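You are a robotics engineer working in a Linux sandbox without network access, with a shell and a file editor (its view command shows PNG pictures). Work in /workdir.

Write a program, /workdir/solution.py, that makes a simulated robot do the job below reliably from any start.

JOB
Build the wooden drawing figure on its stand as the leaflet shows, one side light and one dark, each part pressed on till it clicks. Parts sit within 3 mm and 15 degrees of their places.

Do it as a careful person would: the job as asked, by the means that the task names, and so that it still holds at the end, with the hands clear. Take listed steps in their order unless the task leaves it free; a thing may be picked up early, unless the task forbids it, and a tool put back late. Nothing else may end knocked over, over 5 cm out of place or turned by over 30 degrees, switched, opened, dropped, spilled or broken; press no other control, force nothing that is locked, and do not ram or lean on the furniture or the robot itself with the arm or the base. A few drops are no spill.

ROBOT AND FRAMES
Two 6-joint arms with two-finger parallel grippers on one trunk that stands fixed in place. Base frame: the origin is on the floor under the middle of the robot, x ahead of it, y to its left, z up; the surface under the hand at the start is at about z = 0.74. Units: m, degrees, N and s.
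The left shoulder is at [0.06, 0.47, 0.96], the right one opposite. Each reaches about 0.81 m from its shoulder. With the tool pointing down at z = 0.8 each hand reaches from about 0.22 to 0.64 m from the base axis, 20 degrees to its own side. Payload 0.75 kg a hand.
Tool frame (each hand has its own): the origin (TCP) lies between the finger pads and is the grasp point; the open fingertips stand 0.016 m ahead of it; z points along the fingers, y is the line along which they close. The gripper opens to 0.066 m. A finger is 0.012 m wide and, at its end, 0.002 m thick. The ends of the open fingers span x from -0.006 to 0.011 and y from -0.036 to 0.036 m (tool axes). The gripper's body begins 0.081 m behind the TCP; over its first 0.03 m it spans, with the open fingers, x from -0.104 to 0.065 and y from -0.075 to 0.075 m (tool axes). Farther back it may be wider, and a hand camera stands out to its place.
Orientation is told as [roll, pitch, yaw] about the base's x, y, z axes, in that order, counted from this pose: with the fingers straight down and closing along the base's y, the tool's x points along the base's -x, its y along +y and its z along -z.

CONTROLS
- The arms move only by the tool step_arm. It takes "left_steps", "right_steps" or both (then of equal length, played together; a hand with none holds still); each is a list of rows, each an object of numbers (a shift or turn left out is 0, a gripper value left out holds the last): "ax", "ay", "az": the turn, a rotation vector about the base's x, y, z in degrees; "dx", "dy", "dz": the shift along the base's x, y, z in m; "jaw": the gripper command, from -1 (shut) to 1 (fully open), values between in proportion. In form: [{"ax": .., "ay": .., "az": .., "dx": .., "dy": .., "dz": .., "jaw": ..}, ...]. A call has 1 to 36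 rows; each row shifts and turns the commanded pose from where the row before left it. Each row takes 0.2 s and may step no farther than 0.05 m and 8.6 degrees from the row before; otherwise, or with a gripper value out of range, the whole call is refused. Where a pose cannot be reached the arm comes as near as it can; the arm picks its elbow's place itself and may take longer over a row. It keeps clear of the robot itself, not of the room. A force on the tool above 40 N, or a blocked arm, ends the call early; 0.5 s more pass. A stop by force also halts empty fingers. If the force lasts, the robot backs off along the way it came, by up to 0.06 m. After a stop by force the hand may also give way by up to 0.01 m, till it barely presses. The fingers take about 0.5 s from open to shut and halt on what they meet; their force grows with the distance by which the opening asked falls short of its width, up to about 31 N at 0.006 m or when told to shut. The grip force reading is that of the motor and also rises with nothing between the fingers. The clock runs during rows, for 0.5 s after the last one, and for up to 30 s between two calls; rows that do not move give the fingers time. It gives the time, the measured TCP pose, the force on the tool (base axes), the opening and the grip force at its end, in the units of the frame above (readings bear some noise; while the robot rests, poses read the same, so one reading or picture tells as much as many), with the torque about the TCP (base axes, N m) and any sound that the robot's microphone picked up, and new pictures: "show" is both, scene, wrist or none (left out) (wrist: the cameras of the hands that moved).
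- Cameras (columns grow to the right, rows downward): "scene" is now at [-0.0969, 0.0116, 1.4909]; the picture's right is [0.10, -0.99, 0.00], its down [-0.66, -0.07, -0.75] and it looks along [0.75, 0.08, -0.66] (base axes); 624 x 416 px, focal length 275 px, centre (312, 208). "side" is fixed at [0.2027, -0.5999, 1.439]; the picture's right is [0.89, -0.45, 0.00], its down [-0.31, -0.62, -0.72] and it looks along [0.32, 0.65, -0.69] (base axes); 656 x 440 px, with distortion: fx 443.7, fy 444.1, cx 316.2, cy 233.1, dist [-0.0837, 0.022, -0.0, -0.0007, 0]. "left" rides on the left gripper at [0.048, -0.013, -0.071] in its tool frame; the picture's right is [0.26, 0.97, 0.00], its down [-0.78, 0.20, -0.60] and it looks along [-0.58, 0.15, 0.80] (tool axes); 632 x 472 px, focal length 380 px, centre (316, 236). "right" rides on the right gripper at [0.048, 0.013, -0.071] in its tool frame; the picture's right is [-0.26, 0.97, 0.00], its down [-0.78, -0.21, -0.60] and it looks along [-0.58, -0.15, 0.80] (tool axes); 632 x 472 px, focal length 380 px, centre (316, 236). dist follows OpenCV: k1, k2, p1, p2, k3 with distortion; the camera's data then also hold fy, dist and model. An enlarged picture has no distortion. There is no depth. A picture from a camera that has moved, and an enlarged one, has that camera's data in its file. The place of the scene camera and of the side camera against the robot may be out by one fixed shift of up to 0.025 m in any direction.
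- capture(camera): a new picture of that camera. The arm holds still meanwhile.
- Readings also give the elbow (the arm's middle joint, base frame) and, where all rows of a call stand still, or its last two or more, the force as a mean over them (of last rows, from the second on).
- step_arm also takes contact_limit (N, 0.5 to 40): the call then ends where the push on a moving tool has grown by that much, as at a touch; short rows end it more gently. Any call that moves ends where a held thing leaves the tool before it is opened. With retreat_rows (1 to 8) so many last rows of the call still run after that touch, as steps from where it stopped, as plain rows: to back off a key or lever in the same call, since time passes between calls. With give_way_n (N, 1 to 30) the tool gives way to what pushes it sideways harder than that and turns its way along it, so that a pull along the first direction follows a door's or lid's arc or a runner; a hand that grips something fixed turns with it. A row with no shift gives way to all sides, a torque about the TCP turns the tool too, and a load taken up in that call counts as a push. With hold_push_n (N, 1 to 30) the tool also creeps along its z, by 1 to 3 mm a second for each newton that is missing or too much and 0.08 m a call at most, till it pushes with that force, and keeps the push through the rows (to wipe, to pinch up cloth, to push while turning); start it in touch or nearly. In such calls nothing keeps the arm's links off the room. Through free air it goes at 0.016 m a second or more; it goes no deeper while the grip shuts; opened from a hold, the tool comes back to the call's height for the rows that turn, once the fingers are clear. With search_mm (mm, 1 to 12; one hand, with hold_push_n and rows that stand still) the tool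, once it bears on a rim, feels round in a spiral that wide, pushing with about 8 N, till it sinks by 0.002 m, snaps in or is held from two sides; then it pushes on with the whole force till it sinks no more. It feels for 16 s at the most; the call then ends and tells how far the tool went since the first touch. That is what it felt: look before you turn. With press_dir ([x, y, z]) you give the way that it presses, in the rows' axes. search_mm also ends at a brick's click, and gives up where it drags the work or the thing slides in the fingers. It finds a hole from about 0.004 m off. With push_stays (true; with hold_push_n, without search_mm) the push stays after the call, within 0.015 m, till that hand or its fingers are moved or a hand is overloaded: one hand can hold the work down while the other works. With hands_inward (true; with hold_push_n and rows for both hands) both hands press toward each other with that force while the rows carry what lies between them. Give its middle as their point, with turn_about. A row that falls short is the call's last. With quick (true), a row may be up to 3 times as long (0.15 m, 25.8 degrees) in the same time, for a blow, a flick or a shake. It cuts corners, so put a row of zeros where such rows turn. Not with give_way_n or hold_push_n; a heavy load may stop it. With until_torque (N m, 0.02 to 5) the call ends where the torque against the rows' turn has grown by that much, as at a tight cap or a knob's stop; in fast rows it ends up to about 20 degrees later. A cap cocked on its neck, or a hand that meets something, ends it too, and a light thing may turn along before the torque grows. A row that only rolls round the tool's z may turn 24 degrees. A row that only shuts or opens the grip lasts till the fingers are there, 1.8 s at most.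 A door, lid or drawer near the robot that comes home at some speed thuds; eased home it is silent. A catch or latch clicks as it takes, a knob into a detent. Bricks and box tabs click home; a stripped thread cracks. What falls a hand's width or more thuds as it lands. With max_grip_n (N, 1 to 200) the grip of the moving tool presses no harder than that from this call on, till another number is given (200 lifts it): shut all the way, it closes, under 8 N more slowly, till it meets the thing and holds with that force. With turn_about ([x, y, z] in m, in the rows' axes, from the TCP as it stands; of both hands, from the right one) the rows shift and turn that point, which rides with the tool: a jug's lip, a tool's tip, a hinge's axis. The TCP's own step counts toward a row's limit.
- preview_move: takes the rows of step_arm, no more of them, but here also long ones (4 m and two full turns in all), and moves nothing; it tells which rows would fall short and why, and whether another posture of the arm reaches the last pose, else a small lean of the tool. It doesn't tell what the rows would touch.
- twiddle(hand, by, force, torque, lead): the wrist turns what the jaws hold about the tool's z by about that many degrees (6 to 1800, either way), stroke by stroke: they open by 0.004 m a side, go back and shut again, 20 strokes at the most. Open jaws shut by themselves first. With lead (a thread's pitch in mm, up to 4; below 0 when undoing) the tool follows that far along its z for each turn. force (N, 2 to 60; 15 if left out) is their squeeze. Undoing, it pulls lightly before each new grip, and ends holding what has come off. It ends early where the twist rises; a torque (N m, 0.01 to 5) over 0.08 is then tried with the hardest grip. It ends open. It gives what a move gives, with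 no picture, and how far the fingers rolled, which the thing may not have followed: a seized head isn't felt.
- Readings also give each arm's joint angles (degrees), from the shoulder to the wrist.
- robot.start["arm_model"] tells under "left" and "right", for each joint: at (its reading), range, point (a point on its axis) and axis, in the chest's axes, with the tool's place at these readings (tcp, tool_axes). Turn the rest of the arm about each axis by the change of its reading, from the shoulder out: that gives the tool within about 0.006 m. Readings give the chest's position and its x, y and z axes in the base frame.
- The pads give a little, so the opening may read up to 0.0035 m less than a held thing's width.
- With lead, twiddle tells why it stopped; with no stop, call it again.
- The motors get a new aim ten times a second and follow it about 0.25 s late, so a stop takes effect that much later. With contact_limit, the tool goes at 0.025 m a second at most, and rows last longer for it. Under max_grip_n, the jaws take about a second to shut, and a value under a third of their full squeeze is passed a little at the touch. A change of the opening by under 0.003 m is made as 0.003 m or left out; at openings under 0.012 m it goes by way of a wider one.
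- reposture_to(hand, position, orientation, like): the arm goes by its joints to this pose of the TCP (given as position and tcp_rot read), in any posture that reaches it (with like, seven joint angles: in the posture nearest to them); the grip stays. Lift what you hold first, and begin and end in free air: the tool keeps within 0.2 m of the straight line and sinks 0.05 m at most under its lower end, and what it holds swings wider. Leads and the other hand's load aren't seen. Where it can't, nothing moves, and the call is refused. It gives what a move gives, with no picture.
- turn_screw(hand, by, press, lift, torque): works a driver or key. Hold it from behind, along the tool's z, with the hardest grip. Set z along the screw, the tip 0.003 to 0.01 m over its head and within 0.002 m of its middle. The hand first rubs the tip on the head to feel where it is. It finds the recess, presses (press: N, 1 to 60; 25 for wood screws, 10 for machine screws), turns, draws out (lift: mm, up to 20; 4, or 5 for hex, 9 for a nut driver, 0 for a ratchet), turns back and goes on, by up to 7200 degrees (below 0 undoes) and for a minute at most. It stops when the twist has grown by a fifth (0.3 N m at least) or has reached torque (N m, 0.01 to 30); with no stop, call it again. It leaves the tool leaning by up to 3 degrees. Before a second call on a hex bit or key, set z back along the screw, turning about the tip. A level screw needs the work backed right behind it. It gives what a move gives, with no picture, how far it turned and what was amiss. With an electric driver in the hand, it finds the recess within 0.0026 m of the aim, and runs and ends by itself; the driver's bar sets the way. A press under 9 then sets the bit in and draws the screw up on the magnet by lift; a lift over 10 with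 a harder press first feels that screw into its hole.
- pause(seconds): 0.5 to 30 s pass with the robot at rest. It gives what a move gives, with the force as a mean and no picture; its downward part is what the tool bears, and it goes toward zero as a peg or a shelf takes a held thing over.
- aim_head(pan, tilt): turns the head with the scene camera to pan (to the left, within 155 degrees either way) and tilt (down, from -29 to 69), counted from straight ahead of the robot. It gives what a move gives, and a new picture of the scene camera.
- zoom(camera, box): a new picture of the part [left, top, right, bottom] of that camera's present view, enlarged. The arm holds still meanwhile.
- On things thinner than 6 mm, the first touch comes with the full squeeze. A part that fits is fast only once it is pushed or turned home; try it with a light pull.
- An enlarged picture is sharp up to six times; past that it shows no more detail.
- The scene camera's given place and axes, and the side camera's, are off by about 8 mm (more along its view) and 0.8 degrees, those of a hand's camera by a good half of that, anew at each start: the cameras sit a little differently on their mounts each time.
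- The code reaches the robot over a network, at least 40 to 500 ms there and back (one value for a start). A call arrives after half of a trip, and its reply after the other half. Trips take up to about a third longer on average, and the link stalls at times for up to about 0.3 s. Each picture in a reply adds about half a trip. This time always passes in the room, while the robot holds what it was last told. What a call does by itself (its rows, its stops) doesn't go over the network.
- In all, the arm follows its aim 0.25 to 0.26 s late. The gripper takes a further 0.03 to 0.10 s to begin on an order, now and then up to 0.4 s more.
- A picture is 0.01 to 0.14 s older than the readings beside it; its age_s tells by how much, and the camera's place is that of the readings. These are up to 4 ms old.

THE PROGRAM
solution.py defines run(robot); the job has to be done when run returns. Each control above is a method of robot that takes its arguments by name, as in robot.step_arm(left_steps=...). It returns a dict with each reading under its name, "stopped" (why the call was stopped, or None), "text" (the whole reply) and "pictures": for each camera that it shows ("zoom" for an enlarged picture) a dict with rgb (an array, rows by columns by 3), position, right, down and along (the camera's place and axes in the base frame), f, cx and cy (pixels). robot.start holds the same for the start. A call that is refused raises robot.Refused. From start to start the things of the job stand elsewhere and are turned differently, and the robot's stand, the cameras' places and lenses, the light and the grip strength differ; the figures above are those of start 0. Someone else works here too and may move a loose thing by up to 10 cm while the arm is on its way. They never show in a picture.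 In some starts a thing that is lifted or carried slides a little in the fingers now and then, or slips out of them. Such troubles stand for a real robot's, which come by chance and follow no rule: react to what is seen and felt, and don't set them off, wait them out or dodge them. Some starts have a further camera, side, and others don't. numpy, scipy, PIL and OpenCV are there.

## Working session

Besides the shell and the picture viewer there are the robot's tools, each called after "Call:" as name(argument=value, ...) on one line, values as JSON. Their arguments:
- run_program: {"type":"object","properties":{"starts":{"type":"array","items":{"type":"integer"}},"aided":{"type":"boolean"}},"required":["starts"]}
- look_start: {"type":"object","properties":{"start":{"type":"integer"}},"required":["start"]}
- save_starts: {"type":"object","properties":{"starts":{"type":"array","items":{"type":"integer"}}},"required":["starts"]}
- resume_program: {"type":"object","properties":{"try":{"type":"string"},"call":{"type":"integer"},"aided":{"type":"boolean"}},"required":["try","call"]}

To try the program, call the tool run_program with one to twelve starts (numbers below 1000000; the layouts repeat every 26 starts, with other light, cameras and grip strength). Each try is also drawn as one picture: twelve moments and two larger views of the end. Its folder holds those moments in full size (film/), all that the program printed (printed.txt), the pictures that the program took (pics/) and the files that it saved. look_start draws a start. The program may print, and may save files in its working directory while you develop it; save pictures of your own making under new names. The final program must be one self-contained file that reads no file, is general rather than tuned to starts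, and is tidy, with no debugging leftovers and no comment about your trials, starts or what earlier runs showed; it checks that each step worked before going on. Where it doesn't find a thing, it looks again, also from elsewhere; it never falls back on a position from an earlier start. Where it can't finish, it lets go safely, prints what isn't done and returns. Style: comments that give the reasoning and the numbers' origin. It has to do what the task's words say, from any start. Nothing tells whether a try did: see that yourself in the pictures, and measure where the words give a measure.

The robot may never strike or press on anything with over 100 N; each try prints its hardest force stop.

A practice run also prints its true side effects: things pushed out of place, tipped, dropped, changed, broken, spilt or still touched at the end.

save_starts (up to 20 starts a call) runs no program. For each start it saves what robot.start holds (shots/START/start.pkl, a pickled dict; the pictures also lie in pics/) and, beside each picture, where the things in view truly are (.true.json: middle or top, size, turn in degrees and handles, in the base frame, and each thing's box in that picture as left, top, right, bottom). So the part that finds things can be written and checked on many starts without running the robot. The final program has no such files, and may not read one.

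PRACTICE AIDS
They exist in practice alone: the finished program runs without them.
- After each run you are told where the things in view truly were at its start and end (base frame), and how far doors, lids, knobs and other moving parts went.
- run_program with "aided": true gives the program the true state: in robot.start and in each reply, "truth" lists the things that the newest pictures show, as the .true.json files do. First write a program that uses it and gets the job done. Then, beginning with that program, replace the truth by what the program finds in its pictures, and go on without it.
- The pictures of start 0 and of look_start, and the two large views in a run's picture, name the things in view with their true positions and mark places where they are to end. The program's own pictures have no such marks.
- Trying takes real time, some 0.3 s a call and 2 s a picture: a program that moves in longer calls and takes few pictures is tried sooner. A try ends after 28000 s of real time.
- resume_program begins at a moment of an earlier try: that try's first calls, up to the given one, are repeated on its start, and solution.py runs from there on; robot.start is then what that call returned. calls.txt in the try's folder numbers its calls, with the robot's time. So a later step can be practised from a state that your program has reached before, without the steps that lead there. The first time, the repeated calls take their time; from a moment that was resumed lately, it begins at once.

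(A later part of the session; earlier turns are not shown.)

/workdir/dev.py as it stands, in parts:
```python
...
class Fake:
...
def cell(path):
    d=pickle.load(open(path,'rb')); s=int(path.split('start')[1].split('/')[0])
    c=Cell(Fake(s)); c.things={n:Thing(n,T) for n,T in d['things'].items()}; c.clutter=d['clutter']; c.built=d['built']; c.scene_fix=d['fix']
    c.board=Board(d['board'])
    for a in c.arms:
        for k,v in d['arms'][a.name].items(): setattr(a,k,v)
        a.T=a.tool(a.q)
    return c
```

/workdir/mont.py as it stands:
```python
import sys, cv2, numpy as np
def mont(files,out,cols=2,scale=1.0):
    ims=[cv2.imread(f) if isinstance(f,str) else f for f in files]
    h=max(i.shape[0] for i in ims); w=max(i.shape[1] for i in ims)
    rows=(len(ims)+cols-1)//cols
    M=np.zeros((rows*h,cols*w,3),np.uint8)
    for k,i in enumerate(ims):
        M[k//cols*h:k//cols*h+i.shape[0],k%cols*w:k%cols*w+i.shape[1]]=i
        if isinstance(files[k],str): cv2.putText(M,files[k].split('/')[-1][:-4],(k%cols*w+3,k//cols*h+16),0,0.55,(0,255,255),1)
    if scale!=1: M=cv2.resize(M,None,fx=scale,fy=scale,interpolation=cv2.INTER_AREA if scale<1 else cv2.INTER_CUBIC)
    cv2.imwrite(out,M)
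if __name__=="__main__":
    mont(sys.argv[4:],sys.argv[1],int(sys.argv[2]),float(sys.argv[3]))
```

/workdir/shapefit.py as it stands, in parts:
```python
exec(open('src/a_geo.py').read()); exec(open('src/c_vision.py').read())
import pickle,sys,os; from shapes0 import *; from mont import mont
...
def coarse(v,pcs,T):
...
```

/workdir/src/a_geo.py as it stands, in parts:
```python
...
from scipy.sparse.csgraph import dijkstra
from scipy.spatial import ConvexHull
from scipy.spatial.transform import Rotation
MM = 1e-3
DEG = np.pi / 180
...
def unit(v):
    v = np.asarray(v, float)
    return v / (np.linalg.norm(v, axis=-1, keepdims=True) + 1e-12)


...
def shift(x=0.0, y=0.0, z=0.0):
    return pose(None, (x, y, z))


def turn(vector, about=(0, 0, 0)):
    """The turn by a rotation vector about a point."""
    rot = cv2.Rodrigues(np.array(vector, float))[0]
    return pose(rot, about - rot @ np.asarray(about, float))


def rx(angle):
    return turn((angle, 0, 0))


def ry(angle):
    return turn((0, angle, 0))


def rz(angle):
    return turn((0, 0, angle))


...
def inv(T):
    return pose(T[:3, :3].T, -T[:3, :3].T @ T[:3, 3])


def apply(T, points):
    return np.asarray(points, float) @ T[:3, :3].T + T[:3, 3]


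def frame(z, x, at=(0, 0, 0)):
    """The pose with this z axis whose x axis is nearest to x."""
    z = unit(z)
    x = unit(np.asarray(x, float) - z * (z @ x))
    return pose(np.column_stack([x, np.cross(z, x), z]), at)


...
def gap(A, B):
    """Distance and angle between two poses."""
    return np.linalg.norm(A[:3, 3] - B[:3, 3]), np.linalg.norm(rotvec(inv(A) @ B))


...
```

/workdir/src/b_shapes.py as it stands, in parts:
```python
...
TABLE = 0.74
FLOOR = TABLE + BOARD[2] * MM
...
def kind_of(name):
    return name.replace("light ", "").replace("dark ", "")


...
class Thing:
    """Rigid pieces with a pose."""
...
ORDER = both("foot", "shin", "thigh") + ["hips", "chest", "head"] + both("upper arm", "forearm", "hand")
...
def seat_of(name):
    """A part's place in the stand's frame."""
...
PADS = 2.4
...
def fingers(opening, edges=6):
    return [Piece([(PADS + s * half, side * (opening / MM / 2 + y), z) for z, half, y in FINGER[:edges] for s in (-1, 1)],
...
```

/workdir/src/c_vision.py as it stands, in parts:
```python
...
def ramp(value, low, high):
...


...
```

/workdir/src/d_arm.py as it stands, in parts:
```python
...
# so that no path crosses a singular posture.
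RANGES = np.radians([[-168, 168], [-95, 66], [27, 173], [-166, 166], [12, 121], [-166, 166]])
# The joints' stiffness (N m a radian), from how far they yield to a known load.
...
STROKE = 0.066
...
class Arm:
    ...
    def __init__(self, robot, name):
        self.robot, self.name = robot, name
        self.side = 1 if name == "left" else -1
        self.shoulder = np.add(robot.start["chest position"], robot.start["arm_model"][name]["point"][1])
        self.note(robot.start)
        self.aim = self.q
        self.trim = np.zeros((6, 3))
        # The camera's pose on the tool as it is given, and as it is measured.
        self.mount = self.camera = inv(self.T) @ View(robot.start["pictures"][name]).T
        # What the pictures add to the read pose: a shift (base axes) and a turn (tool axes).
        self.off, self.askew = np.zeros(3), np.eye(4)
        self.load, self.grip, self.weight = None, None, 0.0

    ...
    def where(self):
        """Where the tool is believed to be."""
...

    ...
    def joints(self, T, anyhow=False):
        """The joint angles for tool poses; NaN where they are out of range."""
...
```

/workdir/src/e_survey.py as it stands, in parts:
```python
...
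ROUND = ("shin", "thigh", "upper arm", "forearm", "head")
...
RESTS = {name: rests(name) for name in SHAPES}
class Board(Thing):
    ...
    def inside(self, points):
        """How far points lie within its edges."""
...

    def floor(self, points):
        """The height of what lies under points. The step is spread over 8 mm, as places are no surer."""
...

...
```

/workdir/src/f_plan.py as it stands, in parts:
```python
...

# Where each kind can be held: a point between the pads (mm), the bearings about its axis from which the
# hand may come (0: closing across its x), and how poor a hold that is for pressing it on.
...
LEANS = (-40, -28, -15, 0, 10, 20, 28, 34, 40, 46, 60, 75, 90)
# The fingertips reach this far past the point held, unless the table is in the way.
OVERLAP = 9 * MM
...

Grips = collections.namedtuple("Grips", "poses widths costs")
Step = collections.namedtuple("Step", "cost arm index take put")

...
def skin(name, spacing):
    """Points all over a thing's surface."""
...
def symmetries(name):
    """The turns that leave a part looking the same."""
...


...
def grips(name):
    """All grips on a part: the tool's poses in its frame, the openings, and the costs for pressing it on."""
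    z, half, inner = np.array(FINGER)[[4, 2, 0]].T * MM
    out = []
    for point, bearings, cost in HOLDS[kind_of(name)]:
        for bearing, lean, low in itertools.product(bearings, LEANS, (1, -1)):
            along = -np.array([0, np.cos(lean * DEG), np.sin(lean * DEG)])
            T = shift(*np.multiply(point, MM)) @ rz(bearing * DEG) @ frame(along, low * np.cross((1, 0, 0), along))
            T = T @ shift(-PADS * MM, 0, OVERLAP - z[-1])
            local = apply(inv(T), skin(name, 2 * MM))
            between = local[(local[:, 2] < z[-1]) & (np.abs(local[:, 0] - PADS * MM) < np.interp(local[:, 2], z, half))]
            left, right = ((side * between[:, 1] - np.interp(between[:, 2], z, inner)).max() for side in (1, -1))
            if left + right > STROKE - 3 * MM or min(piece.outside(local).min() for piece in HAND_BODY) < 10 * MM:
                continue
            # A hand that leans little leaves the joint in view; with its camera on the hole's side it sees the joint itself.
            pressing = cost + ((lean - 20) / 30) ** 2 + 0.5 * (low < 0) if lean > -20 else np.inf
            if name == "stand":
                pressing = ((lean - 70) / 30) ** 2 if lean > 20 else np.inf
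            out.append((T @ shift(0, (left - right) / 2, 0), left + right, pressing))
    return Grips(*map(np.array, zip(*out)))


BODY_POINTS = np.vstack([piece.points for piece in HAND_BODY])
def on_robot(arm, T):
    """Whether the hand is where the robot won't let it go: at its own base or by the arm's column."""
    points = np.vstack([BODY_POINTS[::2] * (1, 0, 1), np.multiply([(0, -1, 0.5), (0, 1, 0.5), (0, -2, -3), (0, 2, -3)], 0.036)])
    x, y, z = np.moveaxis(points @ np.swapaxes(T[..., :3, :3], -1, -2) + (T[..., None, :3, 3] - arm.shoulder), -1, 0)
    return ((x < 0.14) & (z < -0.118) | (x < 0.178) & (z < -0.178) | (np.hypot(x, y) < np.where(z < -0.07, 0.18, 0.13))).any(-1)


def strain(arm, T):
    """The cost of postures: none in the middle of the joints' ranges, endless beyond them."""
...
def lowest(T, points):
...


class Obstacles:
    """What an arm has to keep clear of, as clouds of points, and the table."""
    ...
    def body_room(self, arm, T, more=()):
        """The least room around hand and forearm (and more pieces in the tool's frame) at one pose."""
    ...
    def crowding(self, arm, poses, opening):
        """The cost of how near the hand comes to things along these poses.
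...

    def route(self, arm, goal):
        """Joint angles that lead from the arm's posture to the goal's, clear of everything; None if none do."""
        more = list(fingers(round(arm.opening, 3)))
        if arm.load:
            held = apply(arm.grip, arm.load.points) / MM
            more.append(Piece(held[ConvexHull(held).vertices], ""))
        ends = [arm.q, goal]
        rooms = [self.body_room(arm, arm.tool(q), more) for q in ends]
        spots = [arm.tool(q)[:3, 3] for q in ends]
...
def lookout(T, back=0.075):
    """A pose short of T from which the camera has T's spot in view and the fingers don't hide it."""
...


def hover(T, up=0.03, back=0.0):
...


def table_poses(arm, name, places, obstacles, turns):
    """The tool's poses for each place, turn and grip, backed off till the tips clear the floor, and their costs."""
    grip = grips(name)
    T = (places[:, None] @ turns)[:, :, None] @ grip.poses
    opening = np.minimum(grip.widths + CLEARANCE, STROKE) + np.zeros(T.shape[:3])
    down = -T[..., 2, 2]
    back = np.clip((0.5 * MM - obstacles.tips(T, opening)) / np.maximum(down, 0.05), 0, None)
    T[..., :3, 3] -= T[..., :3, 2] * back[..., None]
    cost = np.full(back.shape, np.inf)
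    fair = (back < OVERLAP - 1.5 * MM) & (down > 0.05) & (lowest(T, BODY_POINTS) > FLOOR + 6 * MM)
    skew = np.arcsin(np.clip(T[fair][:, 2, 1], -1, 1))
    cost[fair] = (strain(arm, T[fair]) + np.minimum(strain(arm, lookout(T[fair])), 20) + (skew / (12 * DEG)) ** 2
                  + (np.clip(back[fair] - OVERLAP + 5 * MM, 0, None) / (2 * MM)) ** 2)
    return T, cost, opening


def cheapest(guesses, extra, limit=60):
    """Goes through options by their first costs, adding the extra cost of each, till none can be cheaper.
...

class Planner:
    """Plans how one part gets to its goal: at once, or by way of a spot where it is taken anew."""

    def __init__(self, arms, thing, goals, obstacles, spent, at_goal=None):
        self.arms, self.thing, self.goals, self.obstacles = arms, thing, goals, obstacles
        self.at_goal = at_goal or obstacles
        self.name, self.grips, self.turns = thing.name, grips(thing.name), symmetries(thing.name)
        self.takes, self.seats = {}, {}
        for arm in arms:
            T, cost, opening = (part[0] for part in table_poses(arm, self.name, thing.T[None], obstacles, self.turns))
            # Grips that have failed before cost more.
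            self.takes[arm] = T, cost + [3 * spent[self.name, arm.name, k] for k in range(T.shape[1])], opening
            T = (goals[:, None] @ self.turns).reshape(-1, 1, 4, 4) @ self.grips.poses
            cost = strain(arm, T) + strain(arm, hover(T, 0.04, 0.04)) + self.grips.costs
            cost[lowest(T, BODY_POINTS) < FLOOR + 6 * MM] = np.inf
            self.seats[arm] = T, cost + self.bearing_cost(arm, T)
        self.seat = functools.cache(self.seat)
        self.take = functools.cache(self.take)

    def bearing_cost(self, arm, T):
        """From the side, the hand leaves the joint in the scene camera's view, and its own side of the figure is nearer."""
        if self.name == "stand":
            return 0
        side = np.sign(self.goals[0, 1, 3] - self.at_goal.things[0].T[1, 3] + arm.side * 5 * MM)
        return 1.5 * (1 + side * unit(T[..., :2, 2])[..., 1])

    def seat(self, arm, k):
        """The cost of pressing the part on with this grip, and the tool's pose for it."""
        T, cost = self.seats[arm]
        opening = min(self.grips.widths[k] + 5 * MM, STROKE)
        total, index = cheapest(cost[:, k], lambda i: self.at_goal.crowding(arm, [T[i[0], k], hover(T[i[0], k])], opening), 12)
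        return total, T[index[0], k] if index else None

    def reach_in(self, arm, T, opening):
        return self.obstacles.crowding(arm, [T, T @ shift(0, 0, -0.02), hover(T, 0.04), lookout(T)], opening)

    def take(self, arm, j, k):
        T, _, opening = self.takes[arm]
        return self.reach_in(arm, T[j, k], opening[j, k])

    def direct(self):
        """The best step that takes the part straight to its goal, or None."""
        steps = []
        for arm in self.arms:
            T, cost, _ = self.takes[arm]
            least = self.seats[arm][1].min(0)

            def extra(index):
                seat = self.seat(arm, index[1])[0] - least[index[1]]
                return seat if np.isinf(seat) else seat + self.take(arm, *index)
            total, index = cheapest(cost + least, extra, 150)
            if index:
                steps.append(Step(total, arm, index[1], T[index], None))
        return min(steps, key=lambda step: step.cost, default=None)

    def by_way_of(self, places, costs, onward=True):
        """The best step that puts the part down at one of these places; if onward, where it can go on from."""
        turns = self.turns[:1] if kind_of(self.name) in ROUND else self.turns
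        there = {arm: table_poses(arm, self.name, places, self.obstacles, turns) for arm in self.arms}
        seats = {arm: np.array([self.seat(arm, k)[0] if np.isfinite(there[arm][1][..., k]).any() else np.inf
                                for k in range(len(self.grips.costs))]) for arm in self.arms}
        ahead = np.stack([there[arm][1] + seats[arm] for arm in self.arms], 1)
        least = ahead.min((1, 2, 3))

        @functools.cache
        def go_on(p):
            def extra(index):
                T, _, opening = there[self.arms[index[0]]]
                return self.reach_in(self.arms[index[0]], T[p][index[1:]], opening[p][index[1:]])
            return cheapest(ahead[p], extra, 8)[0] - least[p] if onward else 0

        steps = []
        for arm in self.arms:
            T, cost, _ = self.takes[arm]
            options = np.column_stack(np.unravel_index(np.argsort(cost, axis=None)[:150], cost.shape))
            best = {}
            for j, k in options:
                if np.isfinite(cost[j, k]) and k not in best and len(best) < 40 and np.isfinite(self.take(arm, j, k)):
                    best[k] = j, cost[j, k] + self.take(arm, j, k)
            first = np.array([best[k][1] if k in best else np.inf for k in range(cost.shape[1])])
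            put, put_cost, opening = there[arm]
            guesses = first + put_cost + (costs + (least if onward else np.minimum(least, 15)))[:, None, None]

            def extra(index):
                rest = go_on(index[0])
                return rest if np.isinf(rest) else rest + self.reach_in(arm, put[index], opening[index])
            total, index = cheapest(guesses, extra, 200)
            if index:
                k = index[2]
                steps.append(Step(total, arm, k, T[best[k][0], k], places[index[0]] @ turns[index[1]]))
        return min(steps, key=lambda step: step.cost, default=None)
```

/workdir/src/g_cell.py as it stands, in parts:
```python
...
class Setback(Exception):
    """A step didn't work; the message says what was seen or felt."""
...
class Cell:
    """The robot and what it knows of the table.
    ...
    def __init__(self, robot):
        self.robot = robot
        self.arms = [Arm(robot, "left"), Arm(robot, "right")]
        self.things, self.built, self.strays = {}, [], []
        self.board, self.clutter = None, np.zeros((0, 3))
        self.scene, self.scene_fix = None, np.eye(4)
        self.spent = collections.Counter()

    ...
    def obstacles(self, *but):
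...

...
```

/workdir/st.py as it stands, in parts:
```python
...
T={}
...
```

```bash
cd /workdir; python3 - <<'E'
from st import T
import numpy as np
for s in T:
    out=[]
    for n,t in T[s].items():
        x,y,z=t['centre']; 
        if abs(y)>.6 or 'size' not in t: continue
        D=np.hypot(x-.06,.47-abs(y)); h=np.degrees(np.arctan2(y-np.sign(y)*.47,x-.06))
        if D>.635 or x<.285: out.append('%s (%.2f,%.2f) D%.3f rel%d t%d'%(n.replace('weighted figure ','').replace('light ','l').replace('dark ','d'),x,y,D,(t['yaw']-h+180)%360-180,t['tilt']))
    print(s,'; '.join(out))
E
```

```text
0 hips (0.59,0.07) D0.662 rel54 t103
1 lfoot (0.60,-0.06) D0.681 rel139 t90; lupper arm (0.57,0.08) D0.641 rel36 t68
2 stand (0.63,-0.10) D0.678 rel144 t10; dthigh (0.55,0.06) D0.637 rel12 t86; hips (0.64,0.12) D0.678 rel-154 t100; lupper arm (0.67,0.22) D0.656 rel44 t93
3 hips (0.63,0.12) D0.665 rel56 t111; lupper arm (0.65,-0.04) D0.729 rel86 t93; lforearm (0.64,0.19) D0.642 rel-48 t92
4 lshin (0.28,0.31) D0.267 rel148 t87; lupper arm (0.59,0.02) D0.695 rel-9 t93; dhand (0.61,0.10) D0.666 rel166 t98
5 lthigh (0.28,0.24) D0.316 rel-94 t86; hips (0.61,-0.04) D0.695 rel150 t100; lupper arm (0.54,0.06) D0.637 rel155 t93
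6 lshin (0.27,0.16) D0.371 rel43 t87; chest (0.59,-0.11) D0.642 rel5 t92; lhand (0.62,0.10) D0.675 rel-117 t98
7 lfoot (0.59,-0.12) D0.637 rel-69 t90; hips (0.56,-0.02) D0.668 rel-138 t100; lupper arm (0.27,-0.19) D0.352 rel120 t93
8 hips (0.58,-0.01) D0.696 rel-148 t92
9 lthigh (0.28,0.23) D0.324 rel-129 t86; lupper arm (0.56,-0.03) D0.666 rel-66 t93
10 stand (0.58,0.03) D0.686 rel55 t9; lshin (0.28,0.24) D0.311 rel169 t87
11 lfoot (0.63,0.05) D0.710 rel38 t85; hips (0.64,0.13) D0.668 rel63 t117; chest (0.61,-0.04) D0.699 rel38 t87; lhand (0.65,0.23) D0.638 rel150 t98
12 stand (0.60,0.11) D0.652 rel30 t8
13 
14 lfoot (0.55,-0.03) D0.659 rel152 t90; lforearm (0.64,0.20) D0.644 rel26 t92
15 lfoot (0.28,0.14) D0.398 rel-54 t90; lshin (0.28,0.29) D0.284 rel16 t87; dhand (0.58,0.02) D0.691 rel-133 t91
16 lfoot (0.59,0.04) D0.681 rel51 t90
17 hips (0.59,0.02) D0.700 rel-82 t100; chest (0.63,-0.14) D0.660 rel-108 t86; lupper arm (0.60,-0.05) D0.683 rel31 t105; lforearm (0.27,0.29) D0.281 rel159 t92
18 lupper arm (0.62,-0.04) D0.710 rel162 t93; dhand (0.56,-0.01) D0.680 rel-121 t89
19 lthigh (0.28,0.35) D0.248 rel-163 t86; lupper arm (0.58,0.08) D0.655 rel-142 t93
```

```bash
cd /workdir; python3 - <<'E'
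s=open('src/d_arm.py').read()
s=s.replace("[-95, 66]","[-95, 68.5]")
s=s.replace("self.load, self.grip, self.weight = None, None, 0.0","# The thing held, its pose in the tool's frame, its weight, and the tool's pose where it was taken.\n        self.load, self.grip, self.weight, self.source = None, None, 0.0, None")
open('src/d_arm.py','w').write(s)

s=open('src/f_plan.py').read()
a=s.index('# Where each kind can be held'); b=s.index('# The fingertips reach this far')
s=s[:a]+'''# Where each kind can be held: a point between the pads (mm); the bearings about its axis from which the
# hand may come (0: from +y, closing across x); turns about that line (90: by its ends); and how poor a hold
# that is for pressing it on. ROUGH holds only serve to fetch a part from where no good one reaches.
ROUGH = np.inf
SKEWED, CROOKED, ENDS = (-20, -10, 10, 20), (-30, 30), (90,)
HOLDS = {
    "foot": [((0, -10, 7), (90, 270), (0,), 0), ((0, -12, 7), (0, 180), (0,), 0),
             ((0, -10, 7), (70, 110, 250, 290), (0,), ROUGH), ((0, -16, 7), (90, 270), (60, 90, 120), ROUGH)],
    "shin": [((0, 0, 30), (0,), (0,), 0), ((0, 0, 42), (0,), (0,), 1), ((0, 0, 20), (0,), (0,), 0.5),
             ((0, 0, 32), (0,), CROOKED, ROUGH)],
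    "thigh": [((0, 0, 32), (0,), (0,), 0), ((0, 0, 46), (0,), (0,), 1), ((0, 0, 22), (0,), (0,), 0.5),
              ((0, 0, 34), (0,), CROOKED, ROUGH)],
    "upper arm": [((0, 0, 26), (0,), (0,), 0), ((0, 0, 36), (0,), (0,), 0.7), ((0, 0, 26), (0,), CROOKED + ENDS, ROUGH)],
    "forearm": [((0, 0, 22), (0,), (0,), 0), ((0, 0, 28), (0,), (0,), 0.7), ((0, 0, 20), (0,), CROOKED + ENDS, ROUGH)],
    "hand": [((0, 0, 22), (0, 90), (0,), 0), ((0, 0, 20), (0,), CROOKED + ENDS, ROUGH)],
    "head": [((0, 0, 30), (0,), (0,), 0), ((0, 0, 27), (0,), CROOKED + ENDS, ROUGH)],
    "hips": [((0, 0, 13), (0, 90), (0,), 0), ((0, 0, 13), SKEWED, (0,), ROUGH), ((0, 0, 16), (-15, 0, 15), ENDS, ROUGH)],
    "chest": [((0, 0, 28), (0, 180), (0,), 0), ((0, 0, 50), (90, 270), (0,), 1),
              ((0, 0, 28), SKEWED + tuple(180 + a for a in SKEWED), (0,), ROUGH)],
    "stand": [((0, 0, 140), range(0, 360, 15), (0,), 0)],
}
# How far the hand may lean from square to the part's axis, over its pin.
LEANS = (-52, -40, -28, -15, 0, 10, 20, 28, 34, 40, 46, 60, 75, 90)
'''+s[b:]
s=s.replace('''Step = collections.namedtuple("Step", "cost arm index take put")''','''# One carry: by which arm, with which of the part's turns and grips, and the part's pose at its end.
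Step = collections.namedtuple("Step", "cost arm turn grip goal final")''')
s=s.replace('''    for point, bearings, cost in HOLDS[kind_of(name)]:
        for bearing, lean, low in itertools.product(bearings, LEANS, (1, -1)):
''','''    for point, bearings, crooks, cost in HOLDS[kind_of(name)]:
        for bearing, crook, lean, low in itertools.product(bearings, crooks, LEANS, (1, -1)):
''')
s=s.replace('''            T = shift(*np.multiply(point, MM)) @ rz(bearing * DEG) @ frame(along, low * np.cross((1, 0, 0), along))
            T = T @ shift(-PADS * MM, 0, OVERLAP - z[-1])
''','''            T = shift(*np.multiply(point, MM)) @ rz(bearing * DEG) @ ry(crook * DEG)
            T = T @ frame(along, low * np.cross((1, 0, 0), along)) @ shift(-PADS * MM, 0, OVERLAP - z[-1])
''')
s=s.replace("np.multiply([(0, -1, 0.5), (0, 1, 0.5), (0, -2, -3), (0, 2, -3)], 0.036)","np.multiply([(0, -25, 16), (0, 25, 16), (0, -75, -85), (0, 75, -85)], MM)")
s=s.replace("(x < 0.178) & (z < -0.178)","(x < 0.172) & (z < -0.18)")
a=s.index('class Planner')
s=s[:a]+'''class Planner:
    """Plans how one part gets to one of its goals: at once, or by way of a spot where it is taken anew.

    The obstacles are those of now, and later those that there will be when it is taken anew.
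    """

    def __init__(self, arms, thing, goals, obstacles, spent, later=None):
        self.arms, self.thing, self.obstacles, self.later, self.spent = arms, thing, obstacles, later or obstacles, spent
        self.name, self.grips, self.turns = thing.name, grips(thing.name), symmetries(thing.name)
        self.goals = (goals[:, None] @ self.turns).reshape(-1, 4, 4)
        self.takes, self.seats = {}, {}
        for arm in arms:
            T, cost, opening = (part[0] for part in table_poses(arm, self.name, thing.T[None], obstacles, self.turns))
            for side, failed in spent[self.name]:
                # Grips like one that has failed cost more.
                cost = cost + 4 * (side == arm.name) * ramp(np.einsum("...ij,ij", T[..., :3, :3], failed[:3, :3]), 2.5, 3)
            self.takes[arm] = T, cost, opening
            T = self.goals[:, None] @ self.grips.poses
            cost = self.grips.costs + np.where(lowest(T, BODY_POINTS) < FLOOR + 6 * MM, np.inf, 0)
            fair = np.isfinite(cost)
            cost[fair] += strain(arm, T[fair]) + strain(arm, hover(T[fair], 0.03, 0.03)) + self.bearing_cost(arm, T[fair])
            self.seats[arm] = T, cost
        self.seat = functools.cache(self.seat)
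        self.take = functools.cache(self.take)

    def bearing_cost(self, arm, T):
        """From its own side of the figure, a hand leaves the joint in view of the head and of the other hand."""
        if self.name == "stand":
            return 0
        side = ("light" in self.name) - ("dark" in self.name) or arm.side
        return 1.5 * (1 + side * unit(T[..., :2, 2])[..., 1]) + 2 * (side != arm.side)

    def seat(self, arm, k):
        """The cost of pressing the part on with this grip, and the goal for it."""
        T, cost = self.seats[arm]
        opening = min(self.grips.widths[k] + 5 * MM, STROKE)
        total, index = cheapest(cost[:, k], lambda i: self.later.crowding(arm, [T[i[0], k], hover(T[i[0], k])], opening), 12)
        return total, self.goals[index[0]] if index else None

    def take(self, arm, j, k):
        T, _, opening = self.takes[arm]
        return self.obstacles.reaching(arm, T[j, k], opening[j, k])

    def direct(self):
        """The best step that takes the part straight to its goal, or None."""
        steps = []
        for arm in self.arms:
            least = self.seats[arm][1].min(0)

            def extra(index):
                seat = self.seat(arm, index[1])[0] - least[index[1]]
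                return seat if np.isinf(seat) else seat + self.take(arm, *index)
            total, index = cheapest(self.takes[arm][1] + least, extra, 150)
            if index:
                steps.append(Step(total, arm, *index, self.seat(arm, index[1])[1], True))
        return min(steps, key=lambda step: step.cost, default=None)

    def by_way_of(self, places, costs):
        """The best step that puts the part down at one of these places, or None.

        Places from which it can't go straight on cost about as much as two more carries.
        """
        turns = self.turns[:1] if kind_of(self.name) in ROUND else self.turns
        there = {arm: table_poses(arm, self.name, places, self.obstacles, turns) for arm in self.arms}
        ahead = np.stack([there[arm][1] + [self.seat(arm, k)[0] if np.isfinite(cost).any() else np.inf
                                           for k, cost in enumerate(np.moveaxis(there[arm][1], 2, 0))] for arm in self.arms], 1)
        least = np.minimum(ahead.min((1, 2, 3)), 25)

        @functools.cache
        def go_on(p):
            def extra(index):
                T, _, opening = there[self.arms[index[0]]]
                return self.later.reaching(self.arms[index[0]], T[p][index[1:]], opening[p][index[1:]])
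            return min(cheapest(ahead[p], extra, 8)[0], 25) - least[p]

        # A rough hold may leave the part anyhow between the fingers, so it is only put down as it lay.
        flipped = np.abs((places[:, None] @ turns)[..., 2, :3] @ self.thing.T[2, :3]).max(1) < 0.8
        rough = np.isinf(self.grips.costs) * np.where(flipped, 30, 2)[:, None, None]
        steps = []
        for arm in self.arms:
            cost, (put, put_cost, opening) = self.takes[arm][1], there[arm]
            usable = np.isfinite(put_cost).any((0, 1))
            first, best = np.full(cost.shape[1], np.inf), {}
            for flat in np.argsort(np.where(usable, cost, np.inf), axis=None)[:200]:
                j, k = np.unravel_index(flat, cost.shape)
                if usable[k] and np.isfinite(cost[j, k]) and k not in best and np.isfinite(self.take(arm, j, k)):
                    first[k], best[k] = cost[j, k] + self.take(arm, j, k), j

            def extra(index):
                return go_on(index[0]) + self.obstacles.reaching(arm, put[index], opening[index])
            total, index = cheapest(first + put_cost + rough + (costs + least)[:, None, None], extra, 200)
            if index:
                p, j, k = index
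                steps.append(Step(total, arm, best[k], k, places[p] @ turns[j], False))
        return min(steps, key=lambda step: step.cost, default=None)
'''
s=s.replace('''    def route(self, arm, goal):''','''    def reaching(self, arm, T, opening):
        """The cost of the room on the way in to a grip."""
        return self.crowding(arm, [T, T @ shift(0, 0, -0.02), hover(T, 0.04), lookout(T)], opening)

    def free_spots(self, thing, keep_off):
        """A few spots on either side where a part has most room on a flat floor, with their costs."""
        x, y = np.meshgrid(np.arange(0.30, 0.54, 0.015), np.arange(-0.40, 0.41, 0.015))
        spots = np.column_stack([x.ravel(), y.ravel(), np.zeros(x.size)])
        spots[:, 2] = self.board.floor(spots)
        size = np.linalg.norm(thing.points - thing.middle, axis=1).max()
        room = KDTree(self.coarse[self.coarse[:, 2] < FLOOR + 0.1, :2]).query(spots[:, :2])[0]
        room = np.minimum(room, np.abs(self.board.inside(spots)) + 0.01) - size
        costs = (np.where(room > 3 * MM, (1 - ramp(room, 0, 0.035)) ** 2 * 3, np.inf)
                 + ((spots[:, 0] - 0.41) / 0.1) ** 2 + ((np.abs(spots[:, 1]) - 0.2) / 0.12) ** 2
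                 + 20 * ramp(np.linalg.norm((spots - keep_off)[:, :2], axis=1) - size, 0.15, 0.06))
        chosen = []
        for side in (1, 1, 1, -1, -1, -1):
            best = np.where(side * spots[:, 1] > 0, costs, np.inf).argmin()
            if np.isfinite(costs[best]):
                chosen.append((spots[best], costs[best]))
            costs = np.where(np.linalg.norm(spots - spots[best], axis=1) < 0.05, np.inf, costs)
        return chosen

    def vantage(self, arm, point, ways, costs):
        """The hand's pose that shows a point best, with the camera at the end of one of these ways from it."""
        # The point is to show above the picture's middle, clear of the fingers.
        T = np.array([[frame(-way, np.cross(way, (0.6, 0.8, 0.01)), point + way) @ rz(roll * DEG) @ rx(-0.25)
                       for roll in range(0, 360, 15)] for way in ways]) @ inv(arm.camera)
        far = np.abs(arm.joints(T, anyhow=True) - arm.q) @ (0.3, 0.3, 0.3, 0.2, 0.2, 0.2)
        around = self.coarse[np.linalg.norm(self.coarse - point, axis=1) > 0.03] - point

        def extra(index):
            way = ways[index[0]]
            aside = np.linalg.norm(around - np.clip(around @ way / (way @ way), 0, 1)[:, None] * way, axis=1).min()
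            room = self.body_room(arm, T[index], fingers(STROKE))
            return 10 * ramp(aside, 0.025, 0.005) + 5 * ramp(room, 0.06, 0.025) if room > 0.025 else np.inf
        index = cheapest(strain(arm, T) + far + np.asarray(costs)[:, None], extra)[1]
        return T[index] if index else None

    def route(self, arm, goal):''')
open('src/f_plan.py','w').write(s)
s=open('src/a_geo.py').read()
s=s.replace("import ConvexHull","import ConvexHull, KDTree")
open('src/a_geo.py','w').write(s)
E
cat > src/h_job.py <<'E'
# ---------------------------------------------------------------------------
# What to carry where
# ---------------------------------------------------------------------------

# The stand's turn: toes toward the robot, the light side at the left arm.
FACING = rz(-np.pi / 2)
# What one more carry costs, against the costs of grips.
CARRY = 6


class Foreman(Cell):
    """Chooses the next carry."""

    site = None

    def choose_site(self):
        """Where the stand is to be: flat on the board, between the arms, with few parts to clear away."""
        stand = self.things["stand"]
        spots = apply(self.board.T, [(u, v, 0) for u in np.arange(-0.06, 0.061, 0.01) for v in np.arange(-0.04, 0.041, 0.01)])
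        spots = np.vstack([spots, stand.T[:3, 3]])
        costs = ((spots[:, 0] - 0.44) / 0.04) ** 2 + (spots[:, 1] / 0.05) ** 2
        for thing in self.loose:
            costs += CARRY * (self.distance(thing, spots) < 0.063)
        there = self.board.inside(spots[-1]) > 0.05 and gap(stand.T, shift(*spots[-1]) @ FACING)[1] < 15 * DEG
        if there and costs[-1] < costs.min() + 2 * CARRY:
            return stand.T
        return shift(*spots[costs[:-1].argmin()]) @ FACING

    def distance(self, thing, spots):
        return KDTree(apply(thing.T, skin(thing.name, 8 * MM))[:, :2]).query(spots[..., :2])[0]

    def planner(self, name, ahead=False):
        """The planner for a part. Ahead: with the figure as it will be at that part's turn."""
        thing, coming = self.things[name], ORDER[len(self.built):ORDER.index(name)] if name in ORDER else []
        now = later = self.obstacles(thing)
        stand = self.things["stand"].T if self.placed else self.site
        if coming or not self.placed and name != "stand":
            things = [other for other in now.things if other.name not in ["stand", *coming]]
            later = Obstacles(self.board, things + [Thing(n, stand @ seat_of(n)) for n in ["stand", *coming]], self.clutter)
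        return Planner(self.arms, thing, (stand @ seat_of(name))[None], later if ahead else now, self.spent, later)

    def detour(self, name):
        """The best step that puts a thing down somewhere better."""
        plan, kind = self.planner(name), kind_of(name)
        if name == "stand":
            spots, ways, yaws = [(self.site[:3, 3], 0)], [np.eye(4)], range(0, 360, 30)
        else:
            # Slim parts would topple if they were stood up.
            spots = plan.obstacles.free_spots(plan.thing, self.site[:3, 3])
            ways, yaws = RESTS[name][:None if kind in ("foot", "hips", "chest") else -1], range(0, 360, 30)
        options = [(shift(*spot) @ rz(yaw * DEG) @ way, cost + (2 if kind == "chest" and way[2, 2] > 0.9 else 0))
                   for spot, cost in spots for way in ways for yaw in yaws]
        return plan.by_way_of(*map(np.array, zip(*options))) if options else None

    def next_step(self, name):
        """The next carry toward getting a thing to its place: which thing, and how."""
        if name == "stand":
            for thing in self.loose:
                if self.distance(thing, self.site[:3, 3]) < 0.063 and (step := self.detour(thing.name)):
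                    return thing.name, step
        step = self.planner(name).direct()
        if step and step.cost < 2 * CARRY:
            return name, step
        options = [(step.cost, name, step)] if step else []
        if step := self.detour(name):
            options.append((step.cost + CARRY, name, step))
        if min([option[0] for option in options], default=np.inf) > 25:
            options += self.clearings(name)
        if not options:
            raise Setback(f"no hand can take the {name}")
        return min(options, key=lambda option: option[0])[1:]

    def clearings(self, name):
        """Carries that take another part out of this one's way, with the cost of the whole."""
        thing, options = self.things[name], []
        goal = apply(self.site @ seat_of(name), thing.middle)
        near = {other.name: min(np.linalg.norm(other.centre - at) for at in (thing.centre, goal))
                for other in self.loose if other is not thing}
        for other in sorted((other for other in near if near[other] < 0.16), key=near.get)[:5]:
            kept = self.things.pop(other)
            step = self.planner(name).direct()
            rest = step.cost if step else CARRY + step.cost if (step := self.detour(name)) else np.inf
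            self.things[other] = kept
            if rest < 25 and (step := self.detour(other)):
                options.append((rest + CARRY + min(step.cost, 10), other, step))
                break
        return options

    def hemmed_in(self):
        """A loose part that the growing figure would put out of the hands' reach, if there is one."""
        for thing in self.loose:
            if self.distance(thing, self.site[:3, 3]) < 0.16 and thing.name not in self.moved:
                step = self.planner(thing.name, ahead=True).direct()
                if step is None or step.cost > 2 * CARRY:
                    return thing.name
        return None
E
python3 - <<'E'
s=open('/workdir/src/g_cell.py').read()
s=s.replace("self.spent = collections.Counter()","self.spent, self.placed, self.moved = collections.defaultdict(list), False, set()")
open('/workdir/src/g_cell.py','w').write(s)
s=open('/workdir/dev.py').read()
s=s.replace("c=Cell(Fake(s))","c=Foreman(Fake(s))")
open('/workdir/dev.py','w').write(s)
E
cat > t1.py <<'E'
from dev import *
for s in map(int,sys.argv[1:]):
  c=cell(f'states/start{s}/state.pkl'); out=[]; t0=time.time(); n=0
  for name in ORDER:
    if name not in c.things: c.things[name]=Thing(name,shift(.4,.36 if 'light' in name else -.36+.05*len(c.things)%2*0,TABLE)@RESTS[name][0])
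  c.site=c.choose_site(); c.placed=c.site is c.things['stand'].T
  def do(nm,st,tag=''):
    t=c.things[nm]; out.append('%s%s:%s%.0f%s'%(tag,''.join(w[:2] for w in nm.split()),st.arm.name[0],st.cost,'' if st.final else '>(%.2f,%.2f,%s%s)'%(*st.goal[:2,3],'u' if st.goal[2,2]>.9 else 'l','R' if np.isinf(grips(nm).costs[st.grip]) else '')))
    t.T=st.goal
    if not st.final: c.moved.add(nm)
  for name in ([] if c.placed else ['stand'])+ORDER:
    if name=='light shin':
        while (nm:=c.hemmed_in()):
            st=c.detour(nm); c.moved.add(nm)
            if st: do(nm,st,'H')
    for k in range(8):
        try: nm,st=c.next_step(name)
        except Setback as e: out.append('FAIL '+str(e)); c.things[name].T=c.site@seat_of(name); break
        do(nm,st)
        if st.final: break
    else: out.append('LOOP'); c.things[name].T=c.site@seat_of(name)
    if name=='stand': c.placed=True
    else: c.built.append(name)
  print(s,'%.0fs'%(time.time()-t0),c.site[:2,3],len(out),' '.join(out),flush=True)
E
export OMP_NUM_THREADS=1 OPENBLAS_NUM_THREADS=1; (timeout 550 python3 t1.py 1 2 5 7 10 & timeout 550 python3 t1.py 4 11 12 14 16; wait)
```

```text
4 23s [0.46 0.07] 18 lifo:l10>(0.37,0.22,u) lifo:l7 dafo:r8>(0.41,-0.13,l) dafo:r7 Hliupar:r10>(0.42,-0.17,l) lish:l0 dash:r0 lith:l0 dath:r0 hi:l8 ch:r2 he:l0 liupar:l3 daupar:r1 lifo:l0 dafo:r1 liha:l5 FAIL no hand can take the dark hand
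1 37s [0.46 0.02] 28 lifo:r17>(0.39,-0.21,lR) lifo:r13 dafo:r7>(0.42,-0.20,l) dafo:r7 Hch:r27>(0.41,-0.32,l) lish:l2>(0.42,0.25,l) lish:l0 dash:r0 lith:l0 dath:r0 hi:l2 ch:r27>(0.41,-0.32,l) ch:r27>(0.41,-0.32,l) ch:r27>(0.41,-0.32,l) ch:r27>(0.41,-0.32,l) ch:r27>(0.41,-0.32,l) ch:r27>(0.41,-0.32,l) ch:r27>(0.41,-0.32,l) ch:r27>(0.41,-0.32,l) LOOP he:l0 liupar:l0 daupar:r0 lifo:l0 dafo:r2 liha:l7>(0.41,0.26,lR) liha:l2 daha:r5
11 23s [0.47 0.04] 19 st:l0 FAIL no hand can take the light foot dafo:r10>(0.39,-0.28,lR) dafo:r8 lish:l1 dash:r0 lith:l0 dath:r0 hi:l12>(0.32,0.18,lR) hi:l2 FAIL no hand can take the chest he:l0 liupar:l0 daupar:r0 lifo:l1 dafo:r2 liha:l12>(0.41,0.18,lR) liha:l2 daha:r6
2 58s [0.5  0.12] 31 daupar:l2>(0.32,0.16,l) st:r0>(0.50,0.12,u) st:l0 lifo:l10>(0.41,0.26,u) lifo:l8 dafo:l22>(0.40,0.26,u) dafo:l13 Hhi:l11>(0.31,0.24,lR) Hch:l28>(0.33,0.32,l) lish:l0 dash:r1 lith:l1 dath:r6 hi:l1 ch:l27>(0.32,0.22,l) ch:l27>(0.30,0.21,l) ch:l27>(0.33,0.26,l) ch:l27>(0.28,0.22,l) ch:l27>(0.30,0.21,l) ch:l27>(0.33,0.26,l) ch:l27>(0.28,0.22,l) ch:l27>(0.30,0.21,l) LOOP he:l0 liupar:l9 daupar:r0 lifo:l2 dafo:r2 liha:l3 daha:r12>(0.33,0.12,lR) daha:l4
5 40s [ 0.44 -0.  ] 25 st:r0 lifo:r14>(0.37,-0.16,l) lifo:r13 dafo:r7 lish:l0 dash:r0 lith:l0 dath:r0 FAIL no hand can take the hips ch:r30>(0.49,-0.22,lR) ch:r28>(0.51,-0.22,l) ch:r28>(0.51,-0.22,l) ch:r28>(0.51,-0.22,l) ch:r28>(0.51,-0.22,l) ch:r28>(0.51,-0.22,l) ch:r28>(0.51,-0.22,l) ch:r28>(0.51,-0.22,l) LOOP he:l0 liupar:l6 daupar:r0 lifo:l0 dafo:r1 liha:l4 daha:r4
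7 37s [ 0.46 -0.08] 26 lifo:r16>(0.36,-0.23,lR) lifo:r12 dafo:r10 Hhi:l15>(0.33,0.27,lR) lish:l0 dash:r1 lith:l0 dath:r1 hi:l3 ch:r39>(0.41,-0.20,l) ch:r39>(0.41,-0.20,l) ch:r39>(0.41,-0.20,l) ch:r39>(0.41,-0.20,l) ch:r39>(0.41,-0.20,l) ch:r39>(0.41,-0.20,l) ch:r39>(0.41,-0.20,l) ch:r39>(0.41,-0.20,l) LOOP he:l0 liupar:r3 daupar:r0 lifo:l0 dafo:r0 liha:l7>(0.41,0.28,lR) liha:l2 daha:r5
12 128s [0.51 0.1 ] 36 hi:l3>(0.44,0.29,l) st:l1 lifo:l13>(0.31,0.23,u) lifo:l8 dafo:r28>(0.40,-0.23,lR) dafo:r25>(0.41,-0.21,l) dafo:r25>(0.39,-0.22,l) dafo:r25>(0.41,-0.21,l) dafo:r25>(0.39,-0.22,l) dafo:r25>(0.41,-0.21,l) dafo:r25>(0.39,-0.22,l) dafo:r25>(0.41,-0.21,l) LOOP Hch:r26>(0.41,-0.22,l) lish:l0 dash:l6 lith:l9 dath:l6 hi:l2 ch:r25>(0.41,-0.22,l) ch:r25>(0.41,-0.22,l) ch:r25>(0.41,-0.22,l) ch:r25>(0.41,-0.22,l) ch:r25>(0.41,-0.22,l) ch:r25>(0.41,-0.22,l) ch:r25>(0.41,-0.22,l) ch:r25>(0.41,-0.22,l) LOOP he:l0 liupar:l0 daupar:l3 lifo:l5>(0.37,0.23,lR) lifo:l0 dafo:r2 liha:l1 daha:l4
14 17s [ 0.44 -0.  ] 26 st:l0 lifo:r22>(0.32,-0.30,lR) lifo:r13 dafo:r8 lish:l0 dash:r0 lith:l0 dath:r1 hi:r3 ch:r27>(0.30,-0.17,l) ch:r26>(0.30,-0.17,l) ch:r26>(0.30,-0.17,l) ch:r26>(0.30,-0.17,l) ch:r26>(0.30,-0.17,l) ch:r26>(0.30,-0.17,l) ch:r26>(0.30,-0.17,l) ch:r26>(0.30,-0.17,l) LOOP he:l0 liupar:l4 daupar:r1 lifo:l5 dafo:r1 liha:l3 daha:r7>(0.42,-0.18,lR) daha:r2
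10 25s [0.44 0.03] 29 st:l1 lifo:l25>(0.42,0.23,l) lifo:l8>(0.43,0.21,u) lifo:l7 dafo:r11>(0.37,-0.27,u) dafo:r7 Hch:r29>(0.36,-0.33,lR) Hhi:l7>(0.52,0.20,lR) lish:l0 dash:r1 lith:l1 dath:r0 hi:l2 ch:r26>(0.41,-0.28,l) ch:r26>(0.41,-0.28,l) ch:r26>(0.41,-0.28,l) ch:r26>(0.41,-0.28,l) ch:r26>(0.41,-0.28,l) ch:r26>(0.41,-0.28,l) ch:r26>(0.41,-0.28,l) ch:r26>(0.41,-0.28,l) LOOP he:l0 liupar:l0 daupar:r2 lifo:l1 dafo:r0 FAIL no hand can take the light hand daha:r6
16 19s [0.46 0.03] 27 lifo:l14>(0.37,0.18,lR) lifo:l7 dafo:r13>(0.38,-0.21,u) dafo:r9 Hch:r27>(0.41,-0.31,l) lish:l0 dash:r1 lith:l0 dath:r0 hi:l9 ch:r27>(0.39,-0.31,l) ch:r27>(0.39,-0.31,l) ch:r27>(0.39,-0.31,l) ch:r27>(0.39,-0.31,l) ch:r27>(0.39,-0.31,l) ch:r27>(0.39,-0.31,l) ch:r27>(0.39,-0.31,l) ch:r27>(0.39,-0.31,l) LOOP he:l0 liupar:l0 daupar:r0 lifo:l1 dafo:r0 liha:l3 daha:r6>(0.38,-0.21,lR) daha:r2
```

```bash
cd /workdir; python3 - <<'E'
s=open('src/f_plan.py').read()
s=s.replace('"poses widths costs"','"poses widths costs rough"').replace("left + right, pressing))","left + right, pressing, cost == ROUGH))")
s=s.replace("rough = np.isinf(self.grips.costs) *","rough = self.grips.rough *")
s=s.replace('''    cost = np.full(back.shape, np.inf)
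    fair = (back < OVERLAP - 1.5 * MM) &''','''    # How far the tips still reach past the part's middle; a leaning fingertip does so with its corner.
    overlap = OVERLAP - back + 5.5 * MM * np.minimum(np.abs(T[..., 2, 0]) / np.maximum(down, 0.05), 1)
    cost = np.full(back.shape, np.inf)
    fair = (overlap > 1.5 * MM) &''')
s=s.replace("(np.clip(back[fair] - OVERLAP + 5 * MM, 0, None) / (2 * MM)) ** 2)","(np.clip(5 * MM - overlap[fair], 0, None) / (2 * MM)) ** 2)")
open('src/f_plan.py','w').write(s)
E
cat > t2.py <<'E'
from dev import *
from st import T as TR
for n in ('chest','hips','light hand','dark foot'): print(n,[(TR[s][n]['tilt'],round(TR[s][n]['centre'][2]*1000-740)) for s in TR])
c=cell('states/start14/state.pkl'); c.site=c.choose_site(); c.placed=True
for n in ['stand']+ORDER[:7]: c.things[n].T=c.site@seat_of(n)
c.built=ORDER[:7]; p=c.planner('chest'); g=grips('chest'); print(c.things['chest'].T)
for k in range(len(g.costs)):
    if np.isfinite(g.costs[k]) and k%2==0: print(k,g.poses[k][:3,2],'w%.0f'%(g.widths[k]/MM),*['%.1f/%.1f/%.1f'%(p.takes[a][1][0,k],p.seats[a][1][0,k],p.seat(a,k)[0]) for a in c.arms],end=' | ')
E
export OMP_NUM_THREADS=1 OPENBLAS_NUM_THREADS=1; python3 t2.py
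```

```text
chest [(76, 20), (107, 22), (86, 24), (86, 24), (86, 15), (100, 19), (92, 17), (86, 15), (96, 20), (86, 15), (87, 23), (87, 24), (86, 24), (83, 23), (86, 15), (86, 15), (83, 23), (86, 15), (86, 24), (86, 24)]
hips [(103, 16), (100, 24), (100, 15), (111, 20), (100, 24), (100, 15), (100, 24), (100, 24), (92, 16), (100, 15), (102, 17), (117, 16), (100, 24), (100, 24), (100, 24), (100, 15), (110, 19), (100, 15), (100, 24), (118, 16)]
light hand [(94, 6), (98, 15), (65, 13), (98, 15), (98, 15), (98, 6), (98, 6), (98, 6), (98, 6), (98, 15), (86, 8), (98, 6), (89, 7), (98, 6), (98, 15), (98, 6), (98, 15), (98, 15), (98, 6), (119, 11)]
dark foot [(90, 18), (90, 18), (90, 18), (90, 18), (90, 18), (90, 18), (90, 18), (90, 18), (0, 21), (90, 18), (90, 18), (90, 18), (90, 18), (90, 18), (90, 18), (90, 18), (90, 18), (90, 18), (90, 18), (87, 18)]
[[-0.04  0.13 -0.99  0.36]
 [-1.    0.05  0.05 -0.19]
 [ 0.06  0.99  0.13  0.75]
 [ 0.    0.    0.    1.  ]]
6 [ 0.   -0.97  0.26] w48 inf/inf/inf 0.1/inf/inf | 8 [ 0. -1.  0.] w48 inf/inf/inf 0.1/inf/inf | 10 [ 0.   -0.98 -0.17] w49 inf/inf/inf 0.1/inf/inf | 12 [ 0.   -0.94 -0.34] w49 inf/inf/inf 0.1/inf/inf | 20 [0.   0.97 0.26] w48 inf/2.9/2.9 inf/2.9/2.9 | 22 [0. 1. 0.] w48 inf/1.9/1.9 inf/1.9/1.9 | 24 [ 0.    0.98 -0.17] w49 inf/1.6/1.6 inf/1.6/1.6 | 26 [ 0.    0.94 -0.34] w49 inf/1.5/1.5 inf/1.5/1.5 | 34 [ 0.97 -0.    0.26] w31 inf/2.4/2.4 inf/inf/inf | 36 [ 1. -0.  0.] w31 inf/1.4/1.4 inf/inf/inf | 38 [ 0.98 -0.   -0.17] w31 inf/1.1/1.1 inf/inf/inf | 40 [ 0.94 -0.   -0.34] w31 inf/1.0/1.0 inf/inf/inf | 42 [ 0.88 -0.   -0.47] w31 inf/1.1/1.1 inf/inf/inf | 44 [ 0.83 -0.   -0.56] w31 inf/1.2/1.2 inf/inf/inf | 46 [ 0.77 -0.   -0.64] w30 inf/1.4/1.4 inf/inf/inf | 48 [ 0.69 -0.   -0.72] w30 inf/1.8/1.8 inf/inf/inf | 50 [ 0.5  -0.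   -0.87] w30 inf/3.7/3.7 inf/inf/inf | 52 [ 0.26 -0.   -0.97] w30 inf/inf/inf inf/inf/inf | 54 [ 0. -0. -1.] w30 inf/inf/inf inf/inf/inf | 62 [-0.97  0.    0.26] w31 inf/inf/inf inf/2.4/2.4 | 64 [-1.  0.  0.] w31 inf/inf/inf inf/1.4/1.4 | 66 [-0.98  0.   -0.17] w31 inf/inf/inf inf/1.1/1.1 | 68 [-0.94  0.   -0.34] w31 inf/inf/inf inf/1.0/1.0 | 70 [-0.88  0.   -0.47] w31 inf/inf/inf inf/1.1/1.1 | 72 [-0.83  0.   -0.56] w31 inf/inf/inf inf/1.2/1.2 | 74 [-0.77  0.   -0.64] w30 inf/inf/inf inf/1.4/1.4 | 76 [-0.69  0.   -0.72] w30 inf/inf/inf inf/1.8/1.8 | 78 [-0.5   0.   -0.87] w30 inf/inf/inf inf/3.6/3.6 | 80 [-0.26  0.   -0.97] w30 inf/inf/inf inf/inf/inf | 82 [-0.  0. -1.] w30 inf/inf/inf inf/inf/inf | 
```

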